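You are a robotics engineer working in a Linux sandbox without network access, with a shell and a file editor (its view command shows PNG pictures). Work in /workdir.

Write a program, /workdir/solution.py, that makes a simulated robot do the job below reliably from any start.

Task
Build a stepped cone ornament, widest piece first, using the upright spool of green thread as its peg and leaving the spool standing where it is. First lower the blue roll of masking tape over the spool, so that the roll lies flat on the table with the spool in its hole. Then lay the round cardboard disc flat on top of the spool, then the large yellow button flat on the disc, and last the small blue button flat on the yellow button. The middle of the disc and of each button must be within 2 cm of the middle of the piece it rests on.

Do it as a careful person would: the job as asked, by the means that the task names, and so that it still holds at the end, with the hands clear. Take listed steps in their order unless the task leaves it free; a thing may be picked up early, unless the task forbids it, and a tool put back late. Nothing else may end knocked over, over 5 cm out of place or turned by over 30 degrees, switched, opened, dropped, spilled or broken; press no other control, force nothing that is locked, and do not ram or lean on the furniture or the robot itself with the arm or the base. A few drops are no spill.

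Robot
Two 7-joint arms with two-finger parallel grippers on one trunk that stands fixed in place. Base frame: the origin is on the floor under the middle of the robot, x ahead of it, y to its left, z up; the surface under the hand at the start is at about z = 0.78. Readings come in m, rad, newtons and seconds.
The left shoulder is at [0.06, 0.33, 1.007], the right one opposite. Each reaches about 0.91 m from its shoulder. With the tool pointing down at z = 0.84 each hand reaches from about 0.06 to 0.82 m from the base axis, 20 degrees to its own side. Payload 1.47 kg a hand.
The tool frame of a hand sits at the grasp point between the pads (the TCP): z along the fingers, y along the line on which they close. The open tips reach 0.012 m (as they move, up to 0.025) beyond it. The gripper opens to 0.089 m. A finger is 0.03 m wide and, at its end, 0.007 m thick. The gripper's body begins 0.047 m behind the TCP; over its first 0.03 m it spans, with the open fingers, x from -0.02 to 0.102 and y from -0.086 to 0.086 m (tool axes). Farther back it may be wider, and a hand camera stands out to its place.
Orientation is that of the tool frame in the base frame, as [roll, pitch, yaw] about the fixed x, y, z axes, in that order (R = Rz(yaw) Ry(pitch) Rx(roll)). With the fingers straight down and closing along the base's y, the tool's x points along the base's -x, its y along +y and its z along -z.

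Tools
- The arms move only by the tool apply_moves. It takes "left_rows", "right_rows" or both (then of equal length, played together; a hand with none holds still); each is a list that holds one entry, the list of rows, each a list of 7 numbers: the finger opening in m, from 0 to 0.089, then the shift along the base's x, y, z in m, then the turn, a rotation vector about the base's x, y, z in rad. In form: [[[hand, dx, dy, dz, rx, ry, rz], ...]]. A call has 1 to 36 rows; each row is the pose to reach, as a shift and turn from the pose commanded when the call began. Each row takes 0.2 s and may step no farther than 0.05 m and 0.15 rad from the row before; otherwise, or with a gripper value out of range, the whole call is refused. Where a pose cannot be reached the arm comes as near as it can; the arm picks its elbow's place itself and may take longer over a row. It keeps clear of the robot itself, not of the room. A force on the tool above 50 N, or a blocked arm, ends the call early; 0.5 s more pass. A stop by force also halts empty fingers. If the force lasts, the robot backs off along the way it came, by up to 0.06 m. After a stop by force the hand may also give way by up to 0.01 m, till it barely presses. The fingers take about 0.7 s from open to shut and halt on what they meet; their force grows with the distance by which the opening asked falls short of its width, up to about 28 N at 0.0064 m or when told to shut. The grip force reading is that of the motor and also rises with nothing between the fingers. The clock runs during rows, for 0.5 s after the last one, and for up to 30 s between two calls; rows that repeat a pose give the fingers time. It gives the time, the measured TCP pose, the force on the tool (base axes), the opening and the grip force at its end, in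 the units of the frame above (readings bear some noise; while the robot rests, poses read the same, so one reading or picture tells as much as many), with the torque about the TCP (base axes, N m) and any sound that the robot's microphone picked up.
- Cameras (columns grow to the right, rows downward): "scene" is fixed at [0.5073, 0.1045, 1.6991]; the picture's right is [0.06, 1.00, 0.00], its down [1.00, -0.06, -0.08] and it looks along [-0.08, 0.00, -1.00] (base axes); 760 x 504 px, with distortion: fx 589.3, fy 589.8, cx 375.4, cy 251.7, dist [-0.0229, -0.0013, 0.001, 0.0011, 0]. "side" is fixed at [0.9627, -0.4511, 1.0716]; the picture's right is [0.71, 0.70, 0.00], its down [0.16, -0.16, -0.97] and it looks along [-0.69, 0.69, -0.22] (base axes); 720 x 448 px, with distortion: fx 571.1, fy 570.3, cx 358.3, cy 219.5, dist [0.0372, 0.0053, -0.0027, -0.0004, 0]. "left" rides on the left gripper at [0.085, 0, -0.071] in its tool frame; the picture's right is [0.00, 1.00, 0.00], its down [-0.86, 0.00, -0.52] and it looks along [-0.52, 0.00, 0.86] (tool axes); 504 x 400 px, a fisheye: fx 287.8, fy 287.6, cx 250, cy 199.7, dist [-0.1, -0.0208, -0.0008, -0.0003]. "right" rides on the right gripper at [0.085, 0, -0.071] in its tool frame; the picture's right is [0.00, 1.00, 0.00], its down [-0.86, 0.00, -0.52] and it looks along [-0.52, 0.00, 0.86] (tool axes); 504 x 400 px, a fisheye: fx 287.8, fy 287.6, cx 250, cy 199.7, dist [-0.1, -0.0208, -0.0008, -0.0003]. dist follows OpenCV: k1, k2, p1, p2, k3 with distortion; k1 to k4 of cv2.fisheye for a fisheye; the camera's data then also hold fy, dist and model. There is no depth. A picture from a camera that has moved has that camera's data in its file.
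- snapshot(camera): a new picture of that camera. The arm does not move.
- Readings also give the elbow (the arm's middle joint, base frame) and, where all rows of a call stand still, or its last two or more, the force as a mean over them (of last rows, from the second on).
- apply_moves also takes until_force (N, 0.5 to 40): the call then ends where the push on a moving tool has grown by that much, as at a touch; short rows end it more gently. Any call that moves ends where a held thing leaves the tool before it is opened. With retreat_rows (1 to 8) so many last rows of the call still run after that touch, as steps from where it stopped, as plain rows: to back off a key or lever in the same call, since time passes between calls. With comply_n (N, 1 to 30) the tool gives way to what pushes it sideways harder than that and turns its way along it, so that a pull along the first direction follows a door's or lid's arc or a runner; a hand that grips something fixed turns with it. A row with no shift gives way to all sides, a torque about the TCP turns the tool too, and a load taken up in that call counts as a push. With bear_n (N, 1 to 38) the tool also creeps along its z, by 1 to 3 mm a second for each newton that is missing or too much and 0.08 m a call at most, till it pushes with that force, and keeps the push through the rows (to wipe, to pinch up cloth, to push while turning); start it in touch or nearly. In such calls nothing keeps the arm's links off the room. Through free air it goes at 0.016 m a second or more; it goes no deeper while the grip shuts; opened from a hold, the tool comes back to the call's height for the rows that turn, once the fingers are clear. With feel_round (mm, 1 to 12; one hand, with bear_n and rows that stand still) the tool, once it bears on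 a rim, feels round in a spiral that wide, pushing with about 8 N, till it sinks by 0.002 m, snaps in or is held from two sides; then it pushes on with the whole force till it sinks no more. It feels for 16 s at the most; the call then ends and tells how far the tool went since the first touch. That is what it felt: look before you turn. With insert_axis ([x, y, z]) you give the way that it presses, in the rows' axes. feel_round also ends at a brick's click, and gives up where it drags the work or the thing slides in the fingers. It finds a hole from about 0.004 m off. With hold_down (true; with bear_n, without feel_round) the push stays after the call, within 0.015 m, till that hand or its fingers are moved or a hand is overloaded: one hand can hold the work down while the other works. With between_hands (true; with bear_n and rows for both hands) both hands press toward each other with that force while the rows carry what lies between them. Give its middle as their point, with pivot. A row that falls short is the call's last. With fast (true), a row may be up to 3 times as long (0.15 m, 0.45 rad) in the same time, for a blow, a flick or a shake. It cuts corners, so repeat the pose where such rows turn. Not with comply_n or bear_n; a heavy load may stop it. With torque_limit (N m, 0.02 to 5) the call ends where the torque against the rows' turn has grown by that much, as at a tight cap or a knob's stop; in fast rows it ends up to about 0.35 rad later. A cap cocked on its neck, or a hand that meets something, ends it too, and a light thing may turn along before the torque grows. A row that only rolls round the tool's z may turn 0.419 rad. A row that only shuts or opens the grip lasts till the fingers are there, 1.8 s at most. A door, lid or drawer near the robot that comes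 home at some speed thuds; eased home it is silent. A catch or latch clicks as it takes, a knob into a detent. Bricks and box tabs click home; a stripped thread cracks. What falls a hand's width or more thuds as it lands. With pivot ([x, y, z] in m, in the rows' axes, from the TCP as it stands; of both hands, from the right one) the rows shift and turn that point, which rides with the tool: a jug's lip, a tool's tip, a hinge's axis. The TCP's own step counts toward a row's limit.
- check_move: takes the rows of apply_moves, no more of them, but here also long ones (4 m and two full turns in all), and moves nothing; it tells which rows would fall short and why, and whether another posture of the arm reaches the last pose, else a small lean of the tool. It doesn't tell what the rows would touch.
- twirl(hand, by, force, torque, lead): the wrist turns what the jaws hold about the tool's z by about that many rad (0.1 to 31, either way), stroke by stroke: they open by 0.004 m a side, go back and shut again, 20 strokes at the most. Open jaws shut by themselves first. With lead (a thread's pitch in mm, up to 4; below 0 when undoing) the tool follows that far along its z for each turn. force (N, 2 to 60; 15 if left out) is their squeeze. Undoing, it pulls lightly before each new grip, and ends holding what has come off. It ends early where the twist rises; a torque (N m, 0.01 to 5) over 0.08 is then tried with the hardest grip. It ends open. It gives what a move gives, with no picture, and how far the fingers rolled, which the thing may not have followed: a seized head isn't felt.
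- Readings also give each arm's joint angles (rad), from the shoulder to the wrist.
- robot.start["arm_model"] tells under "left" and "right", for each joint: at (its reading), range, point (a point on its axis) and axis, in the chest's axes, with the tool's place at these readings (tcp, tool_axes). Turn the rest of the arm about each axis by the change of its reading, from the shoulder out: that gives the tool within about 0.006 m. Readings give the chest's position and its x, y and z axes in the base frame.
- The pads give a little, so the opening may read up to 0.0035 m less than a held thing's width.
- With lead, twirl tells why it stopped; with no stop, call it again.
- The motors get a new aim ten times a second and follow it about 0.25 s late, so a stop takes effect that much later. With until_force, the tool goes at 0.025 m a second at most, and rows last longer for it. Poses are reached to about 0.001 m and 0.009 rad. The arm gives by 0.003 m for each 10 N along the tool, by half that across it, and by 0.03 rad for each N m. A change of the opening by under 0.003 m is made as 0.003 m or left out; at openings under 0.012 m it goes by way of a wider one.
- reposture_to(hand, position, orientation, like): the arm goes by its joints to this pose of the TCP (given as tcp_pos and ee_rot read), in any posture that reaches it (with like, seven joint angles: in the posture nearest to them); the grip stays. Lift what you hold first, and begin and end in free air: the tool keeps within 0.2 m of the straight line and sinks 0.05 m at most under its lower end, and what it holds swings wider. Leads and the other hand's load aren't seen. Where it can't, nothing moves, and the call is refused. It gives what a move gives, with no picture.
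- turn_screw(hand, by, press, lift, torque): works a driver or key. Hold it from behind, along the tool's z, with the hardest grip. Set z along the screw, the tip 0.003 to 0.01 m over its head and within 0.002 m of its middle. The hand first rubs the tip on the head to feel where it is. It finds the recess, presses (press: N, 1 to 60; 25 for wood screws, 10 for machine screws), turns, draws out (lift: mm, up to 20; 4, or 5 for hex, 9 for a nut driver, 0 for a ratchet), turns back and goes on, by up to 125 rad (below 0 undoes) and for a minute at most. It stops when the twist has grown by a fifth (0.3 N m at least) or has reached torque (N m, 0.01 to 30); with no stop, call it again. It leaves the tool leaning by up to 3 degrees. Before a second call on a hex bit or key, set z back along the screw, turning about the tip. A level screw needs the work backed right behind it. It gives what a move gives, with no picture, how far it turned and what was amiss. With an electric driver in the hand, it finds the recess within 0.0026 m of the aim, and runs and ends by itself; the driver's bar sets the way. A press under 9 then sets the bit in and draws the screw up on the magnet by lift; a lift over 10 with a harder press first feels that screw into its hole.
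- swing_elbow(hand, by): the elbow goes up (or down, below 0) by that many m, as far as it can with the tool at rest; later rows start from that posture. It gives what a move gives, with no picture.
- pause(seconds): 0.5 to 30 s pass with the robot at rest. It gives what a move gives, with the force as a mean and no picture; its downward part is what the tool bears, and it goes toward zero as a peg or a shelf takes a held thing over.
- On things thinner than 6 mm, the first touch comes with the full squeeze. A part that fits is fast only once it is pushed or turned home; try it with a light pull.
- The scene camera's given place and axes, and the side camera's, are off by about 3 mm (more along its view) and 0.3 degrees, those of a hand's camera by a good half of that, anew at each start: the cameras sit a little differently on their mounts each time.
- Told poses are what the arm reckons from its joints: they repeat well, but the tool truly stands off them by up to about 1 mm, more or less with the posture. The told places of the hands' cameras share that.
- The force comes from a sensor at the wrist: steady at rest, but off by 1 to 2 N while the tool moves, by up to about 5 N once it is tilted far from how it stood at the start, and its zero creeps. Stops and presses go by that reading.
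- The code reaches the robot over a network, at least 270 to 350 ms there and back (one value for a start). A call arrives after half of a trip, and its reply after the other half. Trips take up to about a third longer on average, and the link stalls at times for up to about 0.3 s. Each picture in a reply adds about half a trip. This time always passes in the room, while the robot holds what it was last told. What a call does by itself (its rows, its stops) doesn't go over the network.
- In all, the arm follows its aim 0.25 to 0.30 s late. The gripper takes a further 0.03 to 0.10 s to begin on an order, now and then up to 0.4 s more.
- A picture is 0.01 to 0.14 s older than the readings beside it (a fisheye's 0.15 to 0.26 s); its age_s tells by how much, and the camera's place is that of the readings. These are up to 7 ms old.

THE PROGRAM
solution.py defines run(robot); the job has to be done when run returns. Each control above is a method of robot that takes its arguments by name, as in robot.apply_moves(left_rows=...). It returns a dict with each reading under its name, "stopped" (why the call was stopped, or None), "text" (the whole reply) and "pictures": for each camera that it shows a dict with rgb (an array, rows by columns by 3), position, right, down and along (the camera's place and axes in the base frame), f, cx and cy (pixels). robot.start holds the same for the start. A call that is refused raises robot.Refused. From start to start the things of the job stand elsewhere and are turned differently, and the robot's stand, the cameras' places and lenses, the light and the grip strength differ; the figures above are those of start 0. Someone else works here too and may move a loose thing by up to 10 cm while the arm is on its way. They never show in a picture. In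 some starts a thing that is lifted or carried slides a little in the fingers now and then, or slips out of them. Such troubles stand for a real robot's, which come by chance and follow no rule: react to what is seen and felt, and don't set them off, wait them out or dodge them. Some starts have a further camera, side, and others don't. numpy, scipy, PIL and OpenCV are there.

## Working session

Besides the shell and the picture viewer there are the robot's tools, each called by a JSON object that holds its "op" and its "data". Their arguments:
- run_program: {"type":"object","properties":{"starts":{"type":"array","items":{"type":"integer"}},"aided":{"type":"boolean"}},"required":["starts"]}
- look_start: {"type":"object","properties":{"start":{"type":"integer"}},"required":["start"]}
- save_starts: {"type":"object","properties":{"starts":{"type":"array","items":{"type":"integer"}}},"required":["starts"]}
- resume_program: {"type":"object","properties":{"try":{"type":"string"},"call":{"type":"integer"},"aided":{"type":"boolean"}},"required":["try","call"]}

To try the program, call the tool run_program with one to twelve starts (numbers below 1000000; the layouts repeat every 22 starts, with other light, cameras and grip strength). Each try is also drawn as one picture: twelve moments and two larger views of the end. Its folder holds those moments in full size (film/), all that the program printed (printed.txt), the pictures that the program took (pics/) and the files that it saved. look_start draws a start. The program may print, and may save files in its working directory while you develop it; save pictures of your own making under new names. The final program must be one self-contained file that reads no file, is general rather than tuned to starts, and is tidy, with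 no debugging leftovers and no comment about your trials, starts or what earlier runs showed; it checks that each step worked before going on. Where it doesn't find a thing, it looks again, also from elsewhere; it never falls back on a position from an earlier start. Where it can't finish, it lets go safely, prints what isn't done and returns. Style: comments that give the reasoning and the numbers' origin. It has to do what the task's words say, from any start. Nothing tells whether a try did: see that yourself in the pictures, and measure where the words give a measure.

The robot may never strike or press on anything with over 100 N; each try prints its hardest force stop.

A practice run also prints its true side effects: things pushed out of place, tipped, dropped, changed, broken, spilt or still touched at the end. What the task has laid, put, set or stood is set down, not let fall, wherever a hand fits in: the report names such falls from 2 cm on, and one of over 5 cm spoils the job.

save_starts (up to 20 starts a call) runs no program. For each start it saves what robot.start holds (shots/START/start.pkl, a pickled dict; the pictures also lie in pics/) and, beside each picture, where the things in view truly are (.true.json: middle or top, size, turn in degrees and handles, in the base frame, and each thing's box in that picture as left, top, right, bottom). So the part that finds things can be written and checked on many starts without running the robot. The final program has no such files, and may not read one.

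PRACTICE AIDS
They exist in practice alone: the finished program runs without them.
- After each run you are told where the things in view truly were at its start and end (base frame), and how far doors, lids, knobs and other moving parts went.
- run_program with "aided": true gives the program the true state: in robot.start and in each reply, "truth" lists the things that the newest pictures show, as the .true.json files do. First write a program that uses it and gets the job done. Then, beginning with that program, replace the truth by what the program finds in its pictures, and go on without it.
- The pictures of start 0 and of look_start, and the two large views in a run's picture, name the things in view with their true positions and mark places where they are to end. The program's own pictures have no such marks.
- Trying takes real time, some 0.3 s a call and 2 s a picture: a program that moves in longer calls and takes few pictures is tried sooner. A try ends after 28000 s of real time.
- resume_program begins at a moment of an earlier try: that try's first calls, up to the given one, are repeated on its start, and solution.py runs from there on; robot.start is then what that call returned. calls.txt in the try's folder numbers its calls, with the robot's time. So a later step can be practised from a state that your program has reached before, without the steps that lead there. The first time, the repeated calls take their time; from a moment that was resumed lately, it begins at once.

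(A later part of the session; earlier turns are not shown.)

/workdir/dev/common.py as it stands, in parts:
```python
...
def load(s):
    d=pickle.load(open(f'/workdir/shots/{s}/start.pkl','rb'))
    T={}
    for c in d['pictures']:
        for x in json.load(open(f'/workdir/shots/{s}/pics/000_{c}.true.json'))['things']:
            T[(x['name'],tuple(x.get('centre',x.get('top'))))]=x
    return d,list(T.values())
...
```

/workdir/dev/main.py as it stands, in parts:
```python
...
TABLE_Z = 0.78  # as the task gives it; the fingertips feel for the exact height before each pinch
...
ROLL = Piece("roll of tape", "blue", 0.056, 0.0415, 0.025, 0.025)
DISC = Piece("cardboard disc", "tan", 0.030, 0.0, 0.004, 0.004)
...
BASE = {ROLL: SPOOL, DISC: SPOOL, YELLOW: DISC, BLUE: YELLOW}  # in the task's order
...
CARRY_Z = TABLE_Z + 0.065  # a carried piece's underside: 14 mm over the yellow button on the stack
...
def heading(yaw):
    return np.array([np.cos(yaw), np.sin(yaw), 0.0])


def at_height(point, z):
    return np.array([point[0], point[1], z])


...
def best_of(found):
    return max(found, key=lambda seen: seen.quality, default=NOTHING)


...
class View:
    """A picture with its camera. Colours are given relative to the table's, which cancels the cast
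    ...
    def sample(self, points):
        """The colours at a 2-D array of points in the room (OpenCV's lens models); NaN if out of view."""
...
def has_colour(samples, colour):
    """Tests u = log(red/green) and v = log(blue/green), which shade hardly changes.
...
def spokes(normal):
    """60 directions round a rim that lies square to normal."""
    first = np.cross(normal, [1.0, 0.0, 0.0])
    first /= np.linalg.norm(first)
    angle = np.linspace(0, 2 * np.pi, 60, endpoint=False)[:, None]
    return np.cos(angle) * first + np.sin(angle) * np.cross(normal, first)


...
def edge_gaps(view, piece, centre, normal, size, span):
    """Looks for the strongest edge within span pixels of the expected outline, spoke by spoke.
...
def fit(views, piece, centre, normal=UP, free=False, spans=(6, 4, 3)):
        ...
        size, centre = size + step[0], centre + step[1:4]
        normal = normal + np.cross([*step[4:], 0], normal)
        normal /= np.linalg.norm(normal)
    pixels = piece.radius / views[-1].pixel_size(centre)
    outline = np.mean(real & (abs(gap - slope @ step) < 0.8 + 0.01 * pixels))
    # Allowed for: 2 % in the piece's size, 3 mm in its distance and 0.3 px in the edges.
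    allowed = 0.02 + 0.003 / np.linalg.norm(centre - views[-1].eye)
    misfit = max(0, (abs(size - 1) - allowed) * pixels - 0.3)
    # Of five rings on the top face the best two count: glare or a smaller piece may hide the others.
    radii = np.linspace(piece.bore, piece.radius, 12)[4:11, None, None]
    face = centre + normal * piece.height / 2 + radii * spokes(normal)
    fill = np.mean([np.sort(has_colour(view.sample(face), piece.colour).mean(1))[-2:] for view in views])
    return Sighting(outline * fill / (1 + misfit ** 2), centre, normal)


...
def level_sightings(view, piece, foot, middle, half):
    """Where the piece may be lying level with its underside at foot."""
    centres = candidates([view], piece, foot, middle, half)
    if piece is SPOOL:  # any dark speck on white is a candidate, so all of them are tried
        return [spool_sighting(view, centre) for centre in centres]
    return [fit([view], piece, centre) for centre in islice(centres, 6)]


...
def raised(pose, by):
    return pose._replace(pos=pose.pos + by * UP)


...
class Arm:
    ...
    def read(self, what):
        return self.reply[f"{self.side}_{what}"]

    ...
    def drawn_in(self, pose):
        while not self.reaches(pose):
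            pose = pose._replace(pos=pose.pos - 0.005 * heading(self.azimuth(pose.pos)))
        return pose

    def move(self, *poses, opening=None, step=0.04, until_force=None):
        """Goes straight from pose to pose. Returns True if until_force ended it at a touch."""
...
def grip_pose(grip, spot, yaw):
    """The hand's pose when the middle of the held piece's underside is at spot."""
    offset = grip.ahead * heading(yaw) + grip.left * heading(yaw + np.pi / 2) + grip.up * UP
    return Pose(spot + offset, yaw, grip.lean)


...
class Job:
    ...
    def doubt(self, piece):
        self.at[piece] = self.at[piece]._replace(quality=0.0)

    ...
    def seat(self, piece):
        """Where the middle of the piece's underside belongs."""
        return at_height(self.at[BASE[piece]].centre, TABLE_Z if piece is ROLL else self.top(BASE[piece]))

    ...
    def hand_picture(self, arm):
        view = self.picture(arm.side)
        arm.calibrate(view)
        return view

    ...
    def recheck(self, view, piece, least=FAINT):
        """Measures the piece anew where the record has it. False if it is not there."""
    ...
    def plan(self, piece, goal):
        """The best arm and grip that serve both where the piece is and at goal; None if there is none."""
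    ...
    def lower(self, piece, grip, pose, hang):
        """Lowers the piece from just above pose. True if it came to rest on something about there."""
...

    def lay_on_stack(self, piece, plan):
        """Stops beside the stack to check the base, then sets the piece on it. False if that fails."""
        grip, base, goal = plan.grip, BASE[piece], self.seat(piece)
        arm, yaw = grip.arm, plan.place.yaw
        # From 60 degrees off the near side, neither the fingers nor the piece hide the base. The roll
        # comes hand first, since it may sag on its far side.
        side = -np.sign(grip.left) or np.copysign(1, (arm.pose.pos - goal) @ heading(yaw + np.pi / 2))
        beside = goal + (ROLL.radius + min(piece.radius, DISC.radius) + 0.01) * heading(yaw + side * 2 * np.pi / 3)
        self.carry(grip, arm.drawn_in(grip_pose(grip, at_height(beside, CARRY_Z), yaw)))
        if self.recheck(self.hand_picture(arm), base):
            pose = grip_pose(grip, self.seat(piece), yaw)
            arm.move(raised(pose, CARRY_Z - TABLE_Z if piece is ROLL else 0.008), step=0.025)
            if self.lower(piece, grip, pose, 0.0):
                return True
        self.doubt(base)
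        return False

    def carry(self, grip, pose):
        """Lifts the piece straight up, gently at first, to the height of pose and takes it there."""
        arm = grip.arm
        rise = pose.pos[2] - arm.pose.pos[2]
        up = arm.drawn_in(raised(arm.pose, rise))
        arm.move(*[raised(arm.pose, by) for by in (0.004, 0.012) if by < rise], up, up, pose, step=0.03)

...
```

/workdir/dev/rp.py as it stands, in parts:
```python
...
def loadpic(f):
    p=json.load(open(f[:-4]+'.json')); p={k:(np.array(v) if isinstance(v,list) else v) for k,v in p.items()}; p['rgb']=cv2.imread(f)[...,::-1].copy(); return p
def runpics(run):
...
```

```bash
cd /workdir && ls . dev; cat dev/mk.sh; cat dev/mkdrop.sh; cat dev/an.py; cat dev/tr.sh; cat dev/rp.py; cat dev/evs.sh
```

```text
.:
dev
pics
runs
shots
solution.py
start0

dev:
aided.py
an.py
brief.sh
chroma.py
colours.py
common.py
drop.py
ev.py
evalrun.py
evalstart.py
evs.sh
inhand.py
main.py
mk.sh
mkdrop.sh
refcheck.py
rp.py
sheet.py
shim.py
tr.sh
vision.py
worst.py
#!/bin/bash
cd /workdir; cat dev/main.py dev/shim.py "$@" > solution.py; python3 -c "import ast;ast.parse(open('solution.py').read())"
#!/bin/bash
# counts seed range
cd /workdir; sed "s/@COUNTS@/($1)/; s/@SEED@/$2/; s/@RANGE@/${3:-0, 0.95}/" dev/drop.py > /tmp/drop.py; dev/mk.sh /tmp/drop.py
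"""one line per try: what happened besides the plain four transfers"""
import sys,glob,re
for d in sorted(sum((glob.glob(f'/workdir/runs/{a}*') for a in sys.argv[1:]),[]),key=lambda d:(d.split('/')[-1][:3],int(d.split('start')[-1]))):
    ev=[]; n=0; rest=[]; cal=''; looks=0
    for l in open(d+'/trace.txt'):
        m=re.match(r'\s+#(\d+)',l)
        if m: n=m.group(1)
        w=l.split()
        if 'held thing left' in l: ev.append(f'#{n} SLIP')
        elif m and ' OUT' in l: ev.append(f'#{n} OUT')
        elif m and 'stopped' in l and 'as much as' not in l: ev.append(f'#{n} STOP '+l.split('stopped')[1][:60])
        if w[0] in('pick','recheck','lower','examine') and ' False' in l: ev.append(f'#{n} {w[0]}-{w[1][:4]}-no')
        if w[0]=='hindrance' and w[1]!='None': ev.append(f'#{n} hind-{w[1]}')
        if w[0]=='transfer' and 'aside' in l: ev.append(f'#{n} aside-{w[1][:4]}')
        if w[0]=='lower': rest.append(round(1000*float(w[w.index('rest')+1]),1))
        if w[0]=='note': looks+=1
        if w[0]=='examine':
            cal=l[l.index('cal'):].split('(')[0].strip()
            if looks>1: ev.append(f'#{n} {looks}looks-{w[1][:4]}')
            looks=0
        if w[0]=='***': ev.append(f'#{n} '+' '.join(w[1:]))
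    print(d.split('/')[-1],n,cal,rest,'; '.join(ev[:25]))
#!/bin/bash
# compact trace: no moves, no truth
grep -v "^    #.* n[0-9]" /workdir/runs/$1/trace.txt | grep -v "truth\|hindrance None" | sed 's/ t0//g; s/ (0\...s)//; s/0\.\([0-9][0-9][0-9][0-9]\)/\1/g' | cut -c1-200
"""pictures of a run, keyed by call number, with the truth logged beside them"""
import sys,glob,re,json,cv2,numpy as np; sys.path.insert(0,'/workdir/dev')
from common import project
def loadpic(f):
    p=json.load(open(f[:-4]+'.json')); p={k:(np.array(v) if isinstance(v,list) else v) for k,v in p.items()}; p['rgb']=cv2.imread(f)[...,::-1].copy(); return p
def runpics(run):
    d='/workdir/runs/'+run
    fs=[f for f in sorted(glob.glob(d+'/pics/*.png'),key=lambda f:int(f.split('/')[-1].split('_')[0])) if not f.split('/')[-1].startswith('000')]
    L=open(d+'/trace.txt').read().split('\n'); out={}; k=0
    for i,l in enumerate(L):
        m=re.match(r'\s+#(\d+) picture (\w+)',l)
        if m and k<len(fs):
            T=[(a,np.array([float(x) for x in b.split()]),c) for a,b,c in re.findall(r'(\w+) \[([^\]]+)\] t(\w+)',L[i+1])] if 'truth' in L[i+1] else []
            nxt=next((x for x in L[i+1:i+3] if 'truth' not in x),'')
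            out[int(m.group(1))]=dict(file=fs[k],cam=m.group(2),truth=T,next=nxt.strip()); k+=1
    return out
def crop(p,P,r=60,size=360):
    u=project(p,P).round().astype(int); a=cv2.copyMakeBorder(p['rgb'],r+400,r+400,r+400,r+400,0)
    return cv2.resize(a[u[1]+400:u[1]+400+2*r,u[0]+400:u[0]+400+2*r,::-1],(size,size),interpolation=cv2.INTER_CUBIC)
def tile(ims,n,path='/tmp/a.png'):
    while len(ims)%n: ims.append(np.zeros_like(ims[0]))
    cv2.imwrite(path,np.vstack([np.hstack(ims[i:i+n]) for i in range(0,len(ims),n)]))
if __name__=='__main__':
    ims=[]
    for a in sys.argv[1:]:
        run,ns=a.split(':'); R=runpics(run)
        for n in ns.split(','): 
            im=cv2.resize(loadpic(R[int(n)]['file'])['rgb'][...,::-1],(504,400)); cv2.putText(im,f'{run[4:]} #{n}',(5,20),0,0.6,(0,255,0),2); ims.append(im)
    tile(ims,min(3,len(ims)))
#!/bin/bash
python3 /workdir/dev/ev.py | awk '{k=$1" "$2; sub(/n *[0-9]+ med/,""); split($6,a,"@"); split($7,b,"@"); printf "%s %s/%s/%s,%s | ", k, $3,$5,a[1],b[1]; if($2=="blue"||($1=="stage"&&$2=="yellow")) print ""}' | grep "${1:-.}"
```

```bash
cd /workdir && cat dev/shim.py; cat dev/drop.py; cat dev/ev.py; cat dev/worst.py; ls runs | tr '\n' ' '
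```

```text
# ===== development shim (logging only; not part of the final program) =====
import time as _time, json as _json
_LOG = open("trace.txt", "w")
_N = [0]
def _say(*a): print(*a, file=_LOG, flush=True)
def _f(x): return "[" + " ".join(f"{v:.4f}" for v in x) + "]"
def _s(s): return "none" if s is None else f"q{s.quality:.2f} {_f(s.centre)} t{np.degrees(np.arccos(min(1, s.normal[2]))):.0f}"
_play = Arm.play
def _p(self, path, until_force):
    try:
        return _play(self, path, until_force)
    finally:
        _N[0] += 1; r = self.reply
        _say(f"    #{_N[0]} {r['time']:.1f} {self.side} n{len(path)} -> {_f(path[-1].pos)} y{path[-1].yaw:.2f} l{path[-1].lean:.2f} o{self.opening:.3f} | {_f(self.read('tcp_pos'))} w{self.read('grip_width')} F{self.read('contact_force')}", (r["stopped"] or "")[:75], "OUT" if "out of reach" in r["text"] else "", r.get("sound", ""))
Arm.play = _p
_TRUTH = [None]
def _pic(self, camera):
    r = self.robot.snapshot(camera=camera); _N[0] += 1; _say(f"    #{_N[0]} picture {camera}")
    if "truth" in r:
        _TRUTH[0] = r["truth"]
        _say("      truth", "; ".join(f"{x['name'][:6]} {_f(x['centre'])} t{x['tilt']}" for x in r["truth"] if x["name"] in ("masking tape", "cardboard disc", "thread spool", "button") and "centre" in x and x["centre"][1] > -0.258))
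    return View(r["pictures"][camera], self.table_colours[camera])
Job.picture = _pic
def _wrap(name, show):
    f = getattr(Job, name)
    def g(self, *a, **k):
        t = _time.process_time(); r = f(self, *a, **k); _say(" ", name, show(self, a, r), f"({_time.process_time() - t:.2f}s)"); return r
    setattr(Job, name, g)
_rec = lambda self: "; ".join(f"{p.name[:4]} {_s(s)}" for p, s in self.at.items())
_wrap("note", lambda self, a, r: _rec(self))
_wrap("survey", lambda self, a, r: _rec(self))
_wrap("recheck", lambda self, a, r: f"{a[1].name} {r} {_s(self.at[a[1]])}")
_wrap("examine", lambda self, a, r: f"{a[0].name} {r} {_s(self.at.get(a[0]))} cal {[len(x.mount_errors) for x in self.arms]}")
_wrap("plan", lambda self, a, r: a[0].name + (" none" if r is None else f" cost {r.cost:.2f} {r.grip.arm.side} lean {r.grip.lean:.2f} shift {r.shift:.3f} left {r.grip.left} turns {r.pick.yaw - r.grip.arm.azimuth(r.pick.pos):.2f} {r.place.yaw - r.grip.arm.azimuth(r.place.pos):.2f}"))
_wrap("hindrance", lambda self, a, r: r and r.name)
_wrap("free_spot", lambda self, a, r: _f(r))
_wrap("pick", lambda self, a, r: f"{a[0].name} {r}")
_wrap("lower", lambda self, a, r: f"{a[0].name} {r} rest {a[1].arm.pose.pos[2] - a[2].pos[2]:.4f}")
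_wrap("transfer", lambda self, a, r: f"{a[0].name} {r} {'aside' if len(a) > 2 else ''}")


# ===== development shim: deliberate drops on the last stretch to the stack =====
_DROPS = dict(zip((ROLL, DISC, YELLOW, BLUE), @COUNTS@))
_RNG = [None]
_move = Arm.move
_los = Job.lay_on_stack
def _lay(self, piece, plan):
    if _RNG[0] is None:
        _RNG[0] = np.random.default_rng(int(abs(self.robot.start["pictures"]["scene"]["position"][0]) * 1e5) + @SEED@)
    if _DROPS[piece] <= 0:
        return _los(self, piece, plan)
    def move(arm, *poses, **k):
        if k.get("step") == 0.025:
            _DROPS[piece] -= 1
            Arm.move = _move
            f = _RNG[0].uniform(@RANGE@)
            p = poses[0]._replace(pos=arm.pose.pos + f * (poses[0].pos - arm.pose.pos))
            _move(arm, p, **k)
            under = p.pos - grip_pose(plan.grip, np.zeros(3), p.yaw).pos
            _say("  ***", f"DROP-{piece.name[:4]}@{1000 * apart(under, self.at[SPOOL].centre):.0f}")
            arm.held_width = None
            _move(arm, p, opening=arm.read("grip_width") + (0.012 if piece is ROLL else 0.005))
            raise Slipped
        return _move(arm, *poses, **k)
    Arm.move = move
    try:
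        return _los(self, piece, plan)
    finally:
        Arm.move = _move
Job.lay_on_stack = _lay
"""rates true and false sightings over the pictures of aided runs"""
import sys,os,pickle; sys.path.insert(0,'/workdir/dev')
from rp import *; import main as M
from multiprocessing import Pool
cv2.setNumThreads(1)
N={'thread':M.SPOOL,'maskin':M.ROLL,'cardbo':M.DISC}
SH={M.SPOOL:'spool',M.ROLL:'roll',M.DISC:'disc',M.YELLOW:'yellow',M.BLUE:'blue'}
def one(run):
    R=runpics(run); out=[]; ref={}; last={}; seen=set()
    for n,r in R.items():
        cam=r['cam']; T={}; B=[c for a,c,t in r['truth'] if a=='button']
        for a,c,t in r['truth']:
            if a in N: T[N[a]]=c
        if not last:   # colours from the first scene picture
            v=M.View(loadpic(r['file'])); 
            for c in B:
                f=c+0.007*M.spokes(M.UP)[None]
                for p in (M.YELLOW,M.BLUE):
                    if M.has_colour(v.sample(f),p.colour).mean()>0.15: T[p]=c
            if M.YELLOW not in T or M.BLUE not in T:
                if len(B)>=2: T[M.YELLOW],T[M.BLUE]=B[0],B[1]
        elif len(B)>=2:
            a,b=B[0],B[1]
            if M.YELLOW in last and M.BLUE in last and min(np.linalg.norm(a-last[M.BLUE]),np.linalg.norm(b-last[M.YELLOW]))<min(np.linalg.norm(a-last[M.YELLOW]),np.linalg.norm(b-last[M.BLUE])): a,b=b,a
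            T[M.YELLOW],T[M.BLUE]=a,b
        elif B and M.YELLOW in last:
            p=min((M.YELLOW,M.BLUE),key=lambda p:np.linalg.norm(B[0]-last[p])); T[p]=B[0]
        last.update(T)
        if cam=='side': continue
        if cam not in ref: ref[cam]=M.View(loadpic(f'/workdir/runs/{run}/pics/000_{cam}.png')).table_colour
        p=loadpic(r['file']); 
        key=(cam,tuple(np.round(p['position']/0.03)),tuple(np.round(p['right']*3)),tuple(tuple(np.round(c/0.03)) for c in last.values()))
        if key in seen: continue
        seen.add(key); v=M.View(p,ref[cam])
        if cam=='scene': kind='scene'; tcp=M.AREA_MIDDLE
        else:
            xt=-0.86*p['down']-0.52*p['along']; zt=-0.52*p['down']+0.86*p['along']; tcp=p['position']-0.085*xt+0.071*zt
            kind='look' if tcp[2]>0.905 else 'low'
        for piece,c in T.items():
            d=M.apart(c,tcp); k=kind
            covered=any(o is not piece and o.radius>=piece.radius and last[o][2]>c[2]+0.002 and M.apart(last[o],c)<0.02 for o in last)
            if kind=='low':
                if not r['next'].startswith('recheck '+piece.name): continue
                k='hover' if d<0.06 else 'stage'
            elif kind=='look':
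                if d>0.13: continue
                k='look' if d<0.06 else 'oblique'
            if covered: continue
            foot=c[2]-piece.height/2; foot=min((0.78,0.805,0.823,0.827,0.831),key=lambda z:abs(z-foot))
            s=M.best_of([s for s in M.level_sightings(v,piece,foot,c,0.012) if M.apart(s.centre,c)<0.015])
            out.append((k,SH[piece],run,n,s.quality,float(M.apart(s.centre,c)),c))
        if kind!='low':
            for piece in M.PIECES:
                if piece not in last: continue
                F=M.level_sightings(v,piece,0.78,tcp,M.AREA_HALF if kind=='scene' else 0.13)
                if kind=='look':
                    for b in M.PIECES[:M.PIECES.index(piece)]:
                        if b in last and piece is not M.ROLL and M.apart(last[b],tcp)<0.13: F+=M.level_sightings(v,piece,last[b][2]+b.height/2,last[b],b.radius)
                ray=(last[piece]-v.eye)/np.linalg.norm(last[piece]-v.eye)
                off=lambda s:np.linalg.norm(np.cross(s.centre-last[piece],ray))
                s=M.best_of([s for s in F if off(s)>0.016])
                out.append(('F'+kind,SH[piece],run,n,s.quality,0,s.centre))
                if kind=='look':
                    s=M.best_of([s for s in F if off(s)<=0.016 and abs(s.centre[2]-last[piece][2])>0.012])
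                    out.append(('Fheight',SH[piece],run,n,s.quality,0,s.centre))
    return out
if __name__=='__main__':
    runs=[r for r in sorted(os.listdir('/workdir/runs')) if os.path.exists(f'/workdir/runs/{r}/trace.txt') and 'truth' in open(f'/workdir/runs/{r}/trace.txt').read() and r>='008' and not os.path.exists(f'/workdir/runs/{r}/skip')]
    with Pool(os.cpu_count()) as P: O=sum(P.map(one,runs,1),[])
    pickle.dump(O,open('/tmp/ev.pkl','wb'))
    for k in ('scene','look','oblique','hover','stage','Fscene','Flook','Fheight'):
        for nm in SH.values():
            o=sorted([x for x in O if x[0]==k and x[1]==nm],key=lambda x:x[4],reverse=k[0]=='F')
            if o: print(f'{k:8}{nm:7}n{len(o):4} med {o[len(o)//2][4]:.2f} p10 {o[len(o)//10][4]:.2f}',' '.join(f'{x[4]:.2f}@{x[2].replace("_start","/")}#{x[3]}' for x in o[:3]), '' if k[0]=='F' else f'err {1000*np.median([x[5] for x in o]):.1f}/{1000*max([0]+[x[5] for x in o if x[4]>0.45]):.1f}')
import sys,pickle; sys.path.insert(0,'/workdir/dev')
from rp import *
O=pickle.load(open('/tmp/ev.pkl','rb')); ims=[]
for a in sys.argv[1:]:
    k,nm,n=a.split(':')
    o=sorted([x for x in O if x[0]==k and x[1]==nm],key=lambda x:x[4],reverse=k[0]=='F')[:int(n)]
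    for x in o:
        p=loadpic(runpics(x[2])[x[3]]['file']); c=x[6]+np.array([0,0,0.02 if nm=='spool' else 0])
        r=int(max(20,{'roll':0.08,'disc':0.05}.get(nm,0.03)*p['f']/np.linalg.norm(c-p['position'])))
        im=crop(p,c,r,250); cv2.putText(im,f'{k} {x[4]:.2f} {x[2].replace("_start","/")}#{x[3]}',(3,14),0,0.45,(0,0,255),1); ims.append(im)
tile(ims,6)
003_start0 004_start0 004_start16 005_start0 006_start1 006_start2 006_start3 006_start5 006_start6 006_start8 007_start0 008_start0 009_start1 009_start10 009_start2 009_start3 009_start4 009_start5 009_start6 009_start7 009_start8 009_start9 010_start11 010_start12 010_start13 010_start14 010_start15 010_start4 010_start6 010_start9 011_start16 011_start17 011_start18 011_start19 011_start20 011_start21 011_start28 011_start32 011_start34 011_start38 013_start26 013_start29 013_start4 013_start7 014_start26 014_start29 014_start4 014_start7 
```

```bash
cd /workdir && nproc && time python3 dev/ev.py
```

```text
2
scene   spool  n  30 med 0.97 p10 0.85 0.58@011/28#5 0.80@011/18#5 0.82@010/11#5 err 4.7/11.1
scene   roll   n  30 med 1.00 p10 0.93 0.88@011/28#27 0.93@009/7#5 0.93@010/13#5 err 4.8/11.7
scene   disc   n  30 med 1.00 p10 1.00 0.00@011/28#5 0.00@011/28#27 1.00@008/0#5 err 5.2/11.7
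scene   yellow n  30 med 1.00 p10 1.00 0.05@011/32#5 1.00@008/0#5 1.00@009/1#5 err 5.1/11.8
scene   blue   n  30 med 1.00 p10 1.00 0.68@011/32#5 1.00@008/0#5 1.00@009/1#5 err 5.3/11.9
look    spool  n  62 med 0.94 p10 0.88 0.73@010/13#24 0.75@009/1#24 0.75@011/38#24 err 1.4/4.6
look    roll   n 147 med 0.90 p10 0.85 0.82@010/6#42 0.83@009/1#42 0.83@009/6#42 err 1.4/5.4
look    disc   n 121 med 0.92 p10 0.88 0.83@011/34#82 0.85@009/5#42 0.85@009/5#78 err 1.4/6.0
look    yellow n  68 med 0.98 p10 0.90 0.00@010/9#78 0.74@009/5#60 0.80@009/9#232 err 1.5/5.6
look    blue   n  66 med 1.00 p10 0.98 0.95@009/6#94 0.95@010/14#62 0.97@008/0#85 err 1.5/5.6
oblique spool  n   6 med 0.92 p10 0.00 0.00@009/10#9 0.00@011/17#9 0.00@011/32#9 err 21.8/3.9
oblique roll   n  22 med 0.87 p10 0.83 0.69@009/8#66 0.80@010/9#62 0.83@009/6#354 err 1.4/5.2
oblique disc   n  22 med 0.88 p10 0.77 0.60@011/18#26 0.64@011/18#7 0.77@011/32#9 err 1.3/5.6
oblique yellow n  57 med 0.97 p10 0.52 0.29@010/6#7 0.30@009/6#7 0.33@009/6#42 err 1.2/4.9
oblique blue   n  53 med 0.98 p10 0.77 0.00@011/32#26 0.00@011/32#33 0.10@009/10#26 err 2.0/5.8
hover   spool  n   7 med 0.93 p10 0.88 0.88@009/7#34 0.88@011/32#17 0.90@009/2#21 err 1.0/1.9
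hover   roll   n  30 med 0.82 p10 0.80 0.79@009/7#29 0.80@009/8#12 0.80@011/21#12 err 1.7/3.9
hover   disc   n  30 med 0.95 p10 0.90 0.78@011/19#36 0.80@010/12#31 0.88@011/16#36 err 1.5/5.6
hover   yellow n  29 med 0.97 p10 0.78 0.45@009/10#47 0.52@009/7#64 0.78@011/19#54 err 1.6/5.5
hover   blue   n  33 med 0.87 p10 0.73 0.67@009/6#186 0.70@009/6#374 0.71@009/6#357 err 2.0/5.8
stage   spool  n  50 med 0.93 p10 0.88 0.68@011/38#17 0.80@009/10#17 0.82@009/7#17 err 1.8/5.0
stage   disc   n  32 med 0.95 p10 0.87 0.43@011/16#29 0.43@011/19#29 0.87@009/3#55 err 1.8/5.4
stage   yellow n  29 med 0.97 p10 0.56 0.31@010/9#72 0.53@009/6#72 0.56@010/6#85 err 2.2/4.6
stage   blue   n   1 med 1.00 p10 1.00 1.00@010/15#65 err 1.3/1.3
Fscene  spool  n  30 med 0.23 p10 0.27 0.38@009/4#5 0.38@010/4#5 0.28@009/6#5 
Fscene  roll   n  30 med 0.03 p10 0.05 0.07@010/15#5 0.06@009/6#5 0.05@010/6#5 
Fscene  disc   n  30 med 0.35 p10 0.38 0.45@011/19#5 0.40@009/5#5 0.40@009/8#5 
Fscene  yellow n  30 med 0.02 p10 0.33 0.48@011/34#5 0.35@009/2#5 0.34@011/17#5 
Fscene  blue   n  30 med 0.43 p10 0.48 0.53@011/38#5 0.50@009/5#5 0.48@009/2#5 
Flook   spool  n 292 med 0.00 p10 0.00 0.13@010/15#60 0.12@010/15#24 0.12@010/15#42 
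Flook   roll   n 292 med 0.00 p10 0.03 0.04@010/15#9 0.04@010/9#24 0.04@009/9#24 
Flook   disc   n 292 med 0.16 p10 0.33 0.40@009/6#60 0.38@009/6#388 0.37@009/6#563 
Flook   yellow n 292 med 0.00 p10 0.08 0.40@009/1#24 0.37@009/9#24 0.30@011/19#24 
Flook   blue   n 292 med 0.32 p10 0.37 0.47@009/6#561 0.45@009/2#11 0.43@009/6#354 
Fheight spool  n 292 med 0.00 p10 0.00 0.00@008/0#7 0.00@008/0#9 0.00@008/0#24 
Fheight roll   n 292 med 0.00 p10 0.00 0.00@008/0#7 0.00@008/0#9 0.00@008/0#24 
Fheight disc   n 292 med 0.00 p10 0.28 0.37@011/18#64 0.35@009/6#390 0.33@008/0#42 
Fheight yellow n 292 med 0.00 p10 0.48 0.78@010/9#62 0.75@009/6#202 0.72@009/9#62 
Fheight blue   n 292 med 0.00 p10 0.24 0.60@010/9#78 0.58@011/17#82 0.53@009/3#96 
real	0m35.400s
user	1m6.869s
sys	0m1.573s
```

```bash
cd /workdir && python3 dev/worst.py stage:yellow:4 stage:disc:2 hover:yellow:2 scene:yellow:1 scene:disc:1 scene:spool:1 scene:blue:1 && python3 -c "
import cv2; a=cv2.imread('/tmp/a.png'); print(a.shape)"
```

```text
(500, 1500, 3)
```

View /tmp/a.png

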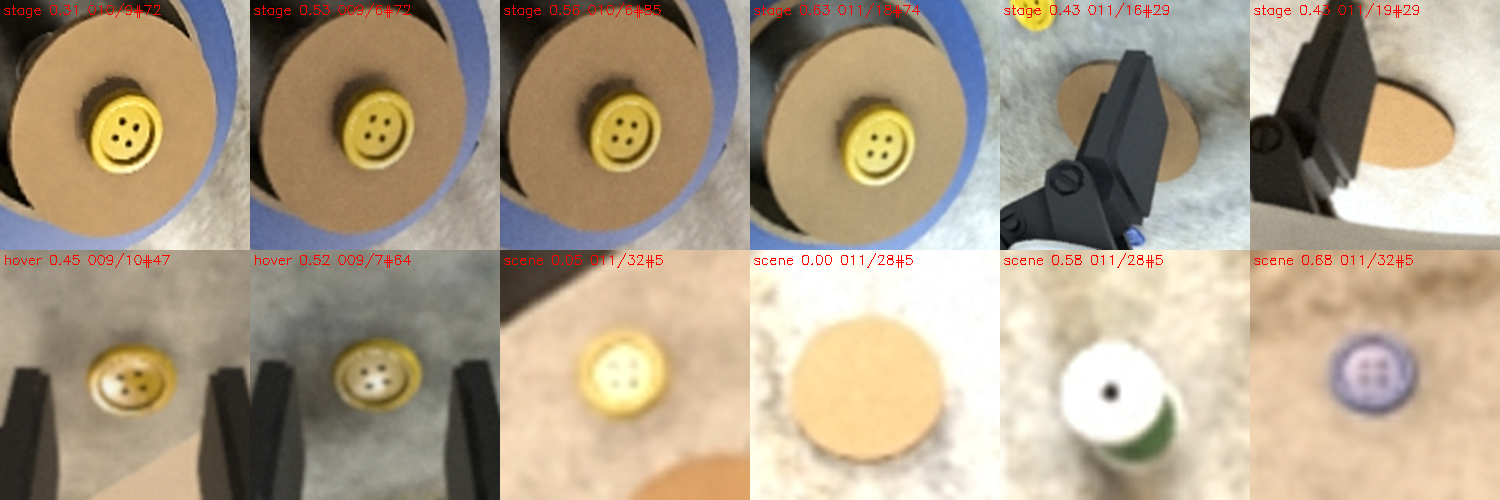

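```bash
cd /workdir && cat > /tmp/t.py <<'E'
import sys,pickle; sys.path.insert(0,'/workdir/dev')
from rp import *; import main as M
O=pickle.load(open('/tmp/ev.pkl','rb')); ims=[]
o=sorted([x for x in O if x[0]=='stage' and x[1]=='yellow'],key=lambda x:x[4])[:4]
for x in o:
    r=runpics(x[2])[x[3]]; p=loadpic(r['file']); ref=M.View(loadpic(f'/workdir/runs/{x[2]}/pics/000_{r["cam"]}.png')).table_colour
    v=M.View(p,ref); c=x[6]
    s=M.best_of(M.level_sightings(v,M.YELLOW,0.827,c,0.012))
    radii=np.linspace(0,0.0104,12)[4:11,None,None]
    face=s.centre+M.UP*0.002+radii*M.spokes(M.UP)
    S=v.sample(face)
    print(x[2],x[3],s.quality,s.centre-c,ref,M.has_colour(S,'yellow').mean(1).round(2))
    r_,g_,b_=np.moveaxis(np.log(S),-1,0); print(' u',np.percentile(r_-g_,[10,50,90]).round(2),'v',np.percentile(b_-g_,[10,50,90]).round(2),'g',np.percentile(g_,[10,50,90]).round(2))
    gap,slope,real=M.edge_gaps(v,M.YELLOW,s.centre,M.UP,1.0,3); print(' ',gap, real.mean())
E
python3 /tmp/t.py
```

```text
010_start9 72 0.3070736430791317 [-0.00033758 -0.00149832  0.        ] [208.73938 198.83661 177.28055] [1.   1.   1.   1.   0.9  0.73 0.58]
 u [0.06 0.09 0.16] v [-0.93 -0.67 -0.41] g [-0.39  0.06  0.12]
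  [-2.  -2.  -2.  -1.5 -1.  -1.  -0.5 -0.5  0.   0.5  1.5 -2.5 -2.5 -2.
  2.5  2.   1.5 -2.  -2.5 -2.5 -2.5 -2.5  1.   1.   0.5  0.5  0.5  0.
 -0.5  0.  -0.5 -1.5 -1.  -1.5 -1.5 -1.5 -1.5 -2.  -2.  -2.  -2.  -2.
 -2.  -2.  -2.  -2.5 -2.5 -2.5 -2.5 -2.5 -2.5 -2.5 -2.5 -2.5 -2.5 -2.5
 -2.5  1.  -2.5 -2.5] 0.85
009_start6 72 0.534205656262302 [0.00099815 0.00194998 0.        ] [181.92346 172.49355 155.83098] [1.  1.  1.  1.  1.  1.  0.8]
 u [0.1  0.11 0.2 ] v [-1.07 -0.75 -0.59] g [-0.71 -0.01  0.05]
  [ 2.   1.5  1.   1.   1.   1.   1.   1.5  1.  -2.5 -2.5 -1.   0.5  1.5
  2.  -2.5 -2.  -1.5 -0.5 -0.5  0.   1.5  2.   2.5  2.   2.5  2.   2.5
  1.5  1.5  1.   0.5  0.  -1.  -1.5  2.5  1.5  1.   0.5  0.  -0.5 -1.5
 -2.5 -2.5 -2.5 -2.5  0.   0.5  1.5  1.5  2.   2.   1.5  2.5  2.5 -2.5
  2.5  1.5  2.5  2. ] 0.9
010_start6 85 0.5577405935309099 [0.00010562 0.00197982 0.        ] [181.92346 172.49355 155.83098] [1.  1.  1.  1.  1.  1.  0.8]
 u [0.1  0.11 0.21] v [-1.06 -0.75 -0.59] g [-0.66 -0.    0.07]
  [ 2.5  2.   2.   1.5  1.5  1.5  1.5  1.   1.5  2.5 -2.5 -1.5  0.5  1.5
  2.   2.5 -2.  -1.  -0.5  0.   0.   1.   1.5  2.   2.   2.5  2.   2.
  2.   1.5  1.   0.5 -0.5 -1.  -1.5  2.5  1.5  1.   0.5  0.  -1.  -1.5
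 -2.  -2.5 -2.5  1.   2.   1.5  1.5  2.   2.   1.5  2.   1.   2.   2.5
  2.5  2.5  1.5  1.5] 0.95
011_start18 74 0.631138398595568 [-0.00350389 -0.00301447  0.        ] [186.60205 186.24928 170.25644] [0.92 1.   1.   0.98 1.   0.85 0.77]
 u [0.05 0.07 0.12] v [-0.74 -0.56 -0.34] g [-0.14  0.16  0.21]
  [-2.  -1.5 -1.5 -2.  -1.5 -1.5 -1.5 -1.  -1.5 -1.  -0.5  0.   0.5  1.
  1.   1.   0.5  1.   0.5 -2.5 -2.  -2.  -1.5 -2.  -1.5 -1.5 -1.5 -1.5
 -1.  -1.5 -1.5 -1.5 -1.5 -1.5 -2.   2.5  2.   2.   1.5  1.5  1.   0.5
  0.5  0.5  0.5 -1.  -1.  -2.  -2.  -1.5 -1.5 -1.5 -1.5 -2.  -2.  -2.
 -1.5 -1.5 -1.5 -2. ] 1.0
```

```bash
cd /workdir && for r in runs/01[0-4]*; do grep -h "recheck" $r/trace.txt | awk -v r=$(basename $r) '{for(i=1;i<=NF;i++) if($i ~ /^q[0-9]/) print substr($i,2), r, $2, $(i-1)}'; done | sort -n | head -40
```

```text
0.00 013_start26 cardboard False
0.00 013_start26 cardboard False
0.00 013_start26 cardboard False
0.00 013_start26 cardboard True
0.00 013_start26 cardboard True
0.00 013_start26 cardboard True
0.00 013_start29 cardboard False
0.00 013_start29 cardboard False
0.00 013_start29 cardboard True
0.00 013_start29 cardboard True
0.00 013_start29 cardboard True
0.00 013_start29 cardboard True
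0.00 013_start4 cardboard False
0.00 013_start4 cardboard False
0.00 013_start4 cardboard False
0.00 013_start4 spool False
0.00 013_start4 spool False
0.00 014_start26 yellow False
0.00 014_start26 yellow False
0.00 014_start26 yellow False
0.00 014_start26 yellow False
0.00 014_start26 yellow False
0.00 014_start26 yellow False
0.00 014_start26 yellow False
0.00 014_start26 yellow False
0.00 014_start26 yellow False
0.00 014_start29 yellow False
0.00 014_start29 yellow True
0.00 014_start4 cardboard False
0.00 014_start4 cardboard False
0.00 014_start4 cardboard False
0.00 014_start7 yellow False
0.00 014_start7 yellow False
0.00 014_start7 yellow False
0.00 014_start7 yellow False
0.00 014_start7 yellow False
0.00 014_start7 yellow False
0.00 014_start7 yellow False
0.00 014_start7 yellow False
0.00 014_start7 yellow False
```

```bash
cd /workdir && for r in runs/01[01]*; do grep -h "recheck" $r/trace.txt | awk -v r=$(basename $r) '{for(i=1;i<=NF;i++) if($i ~ /^q[0-9]/) print substr($i,2), r, $2, $(i-1), $(i+3)}'; done | sort -n | head -20; grep -A2 "#72 pic" runs/010_start9/trace.txt | cut -c1-250;  grep -A2 "#85 pic" runs/010_start6/trace.txt | cut -c1-250; grep -A2 "#74 pic" runs/011_start18/trace.txt | cut -c1-250
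```

```text
0.45 010_start9 yellow True 0.8290]
0.65 010_start14 yellow True 0.8290]
0.68 011_start18 yellow True 0.8290]
0.77 011_start18 cardboard True 0.7820]
0.77 011_start19 blue True 0.7820]
0.78 010_start6 blue True 0.7820]
0.80 010_start12 blue True 0.7820]
0.80 010_start9 roll True 0.7925]
0.80 011_start21 roll True 0.7925]
0.80 011_start28 blue True 0.7820]
0.80 011_start28 roll True 0.7925]
0.80 011_start32 roll True 0.7925]
0.80 011_start38 blue True 0.7820]
0.80 011_start38 roll True 0.7925]
0.81 010_start15 roll True 0.7925]
0.81 011_start16 roll True 0.7925]
0.81 011_start17 roll True 0.7925]
0.81 011_start20 roll True 0.7925]
0.81 011_start34 roll True 0.7925]
0.82 010_start11 roll True 0.7925]
    #72 picture right
      truth maskin [0.6530 -0.0340 0.7920] t0; cardbo [0.6530 -0.0350 0.8250] t0; thread [0.6510 -0.0340 0.8010] t0; button [0.6530 -0.0340 0.8290] t0; button [0.5900 0.0080 0.8460] t0
  recheck yellow button True q0.45 [0.6542 -0.0359 0.8290] t0 (0.01s)
    #85 picture right
      truth maskin [0.6750 -0.1420 0.7920] t0; cardbo [0.6730 -0.1410 0.8250] t0; thread [0.6720 -0.1410 0.8010] t0; button [0.6730 -0.1400 0.8290] t0; button [0.6180 -0.0880 0.8470] t0
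  recheck yellow button True q0.88 [0.6725 -0.1397 0.8290] t0 (0.01s)
    #74 picture right
      truth maskin [0.4560 -0.1510 0.7920] t0; cardbo [0.4590 -0.1480 0.8250] t0; thread [0.4570 -0.1490 0.8010] t0; button [0.4590 -0.1470 0.8290] t0; button [0.3970 -0.1030 0.8460] t0
  recheck yellow button True q0.68 [0.4591 -0.1468 0.8290] t0 (0.01s)
```

```bash
cd /workdir && ls shots | head -50 | tr '\n' ' '; python3 - <<'E'
import cv2,numpy as np,glob
ims=[cv2.resize(cv2.imread(glob.glob(f'/workdir/shots/{i}/pics/*scene.png')[0]),(380,252)) for i in range(20)]
cv2.imwrite('/tmp/a.png',np.vstack([np.hstack(ims[i:i+4]) for i in range(0,20,4)]))
E
```

```text
0 1 10 11 12 13 14 15 16 17 18 19 2 20 21 22 23 24 25 26 27 28 29 3 30 31 32 33 34 35 36 37 38 39 4 5 6 7 8 9 
```

View /tmp/a.png

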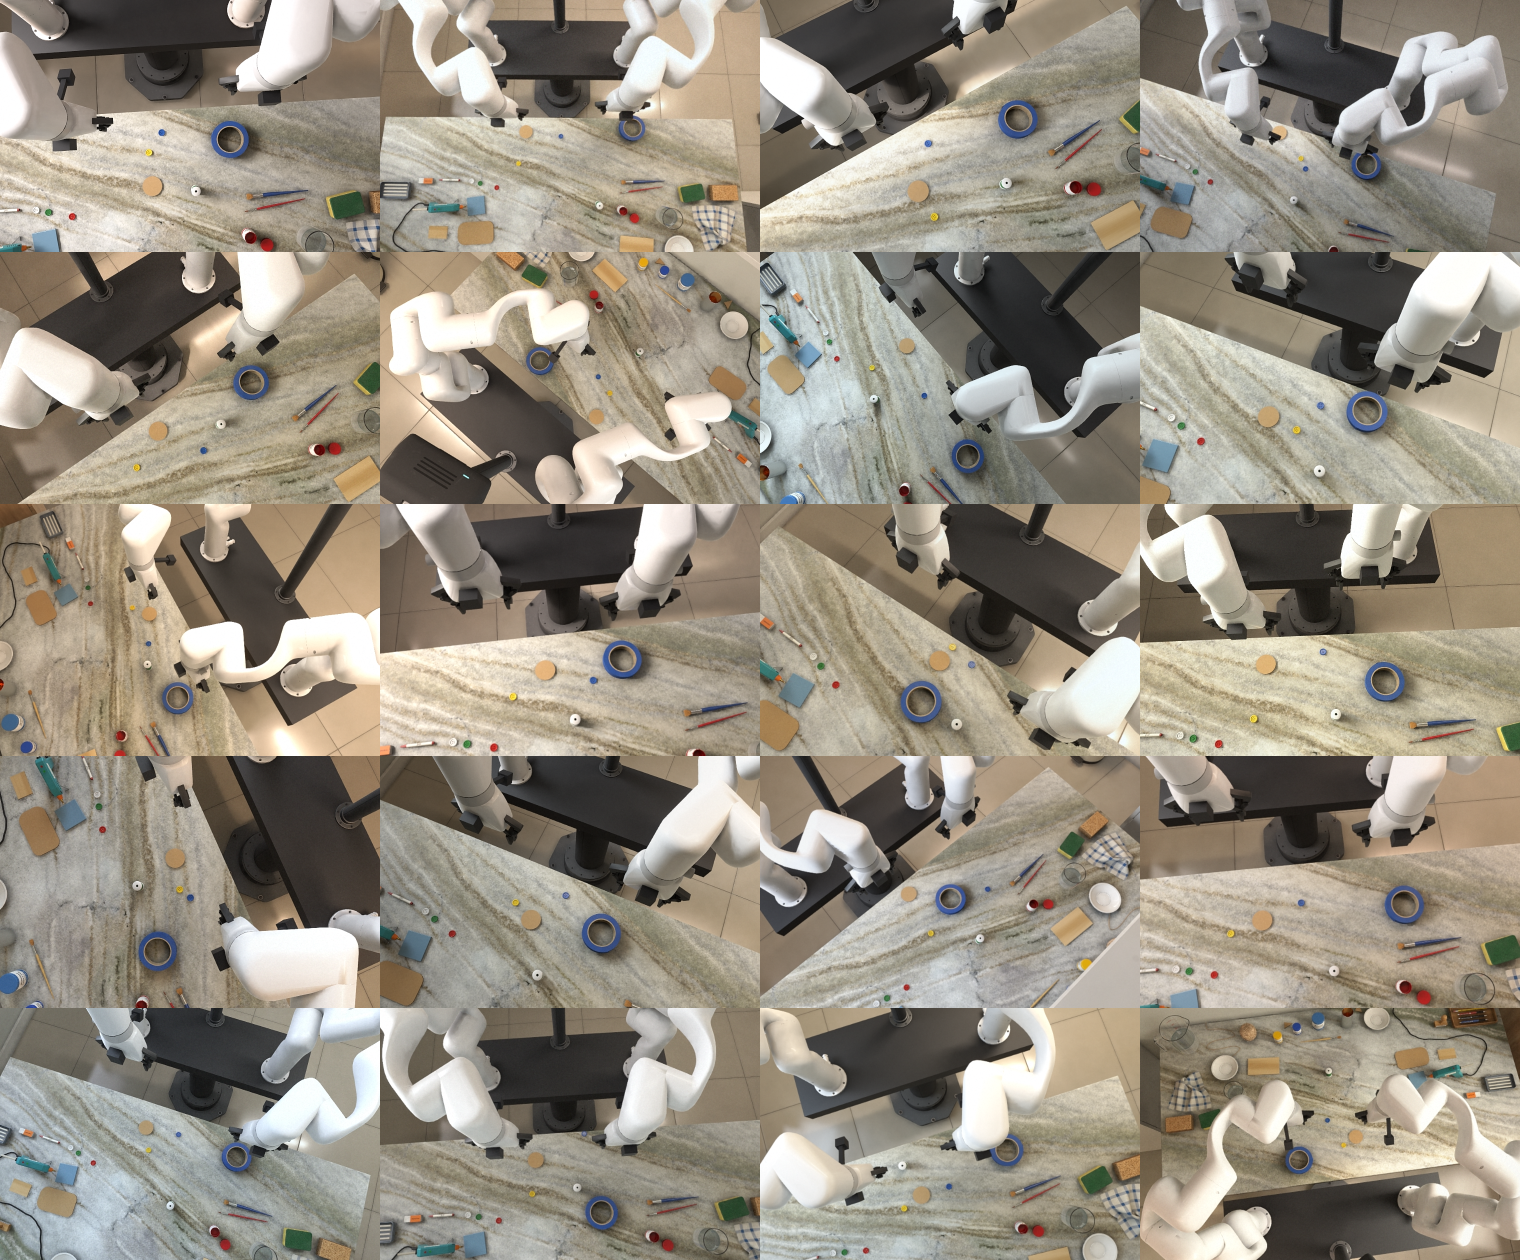

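```bash
cd /workdir && python3 - <<'E'
s=open('dev/main.py').read()
s=s.replace("# Of five rings on the top face the best two count","# Of seven rings on the top face the best two count")
old=s[s.index("    def lay_on_stack(self, piece, plan):"):s.index("    def carry(self, grip, pose):")]
new='''    def lay_on_stack(self, piece, plan):
        """Stops beside the stack to check the base, then sets the piece on it. False if that fails."""
        grip, base, goal = plan.grip, BASE[piece], self.seat(piece)
        arm, yaw = grip.arm, plan.place.yaw
        # The roll comes hand first, since it may sag on its far side; the others from where they are.
        side = -np.sign(grip.left) or np.copysign(1, (arm.pose.pos - goal) @ heading(yaw + np.pi / 2))
        distance = ROLL.radius + min(piece.radius, DISC.radius) + 0.01
        # From 120 degrees off the yaw, neither the fingers nor the piece hide the base. Glare depends
        # on the angle, so a second one is tried before the base is taken to have been moved.
        for angle in np.radians([120, 90]):
            beside = at_height(goal + distance * heading(yaw + side * angle), CARRY_Z)
            self.carry(grip, arm.drawn_in(grip_pose(grip, beside, yaw)))
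            if self.recheck(self.hand_picture(arm), base):
                pose = grip_pose(grip, self.seat(piece), yaw)
                arm.move(raised(pose, CARRY_Z - TABLE_Z if piece is ROLL else 0.008), step=0.025)
                if self.lower(piece, grip, pose, 0.0):
                    return True
                break
        self.doubt(base)
        return False

'''
s=s.replace(old,new)
open('dev/main.py','w').write(s)
E
dev/mkdrop.sh 0,0,1,0 5 "0, 0.95"; grep -n "step=0.025" dev/main.py
```

```text
837:                arm.move(raised(pose, CARRY_Z - TABLE_Z if piece is ROLL else 0.008), step=0.025)
```

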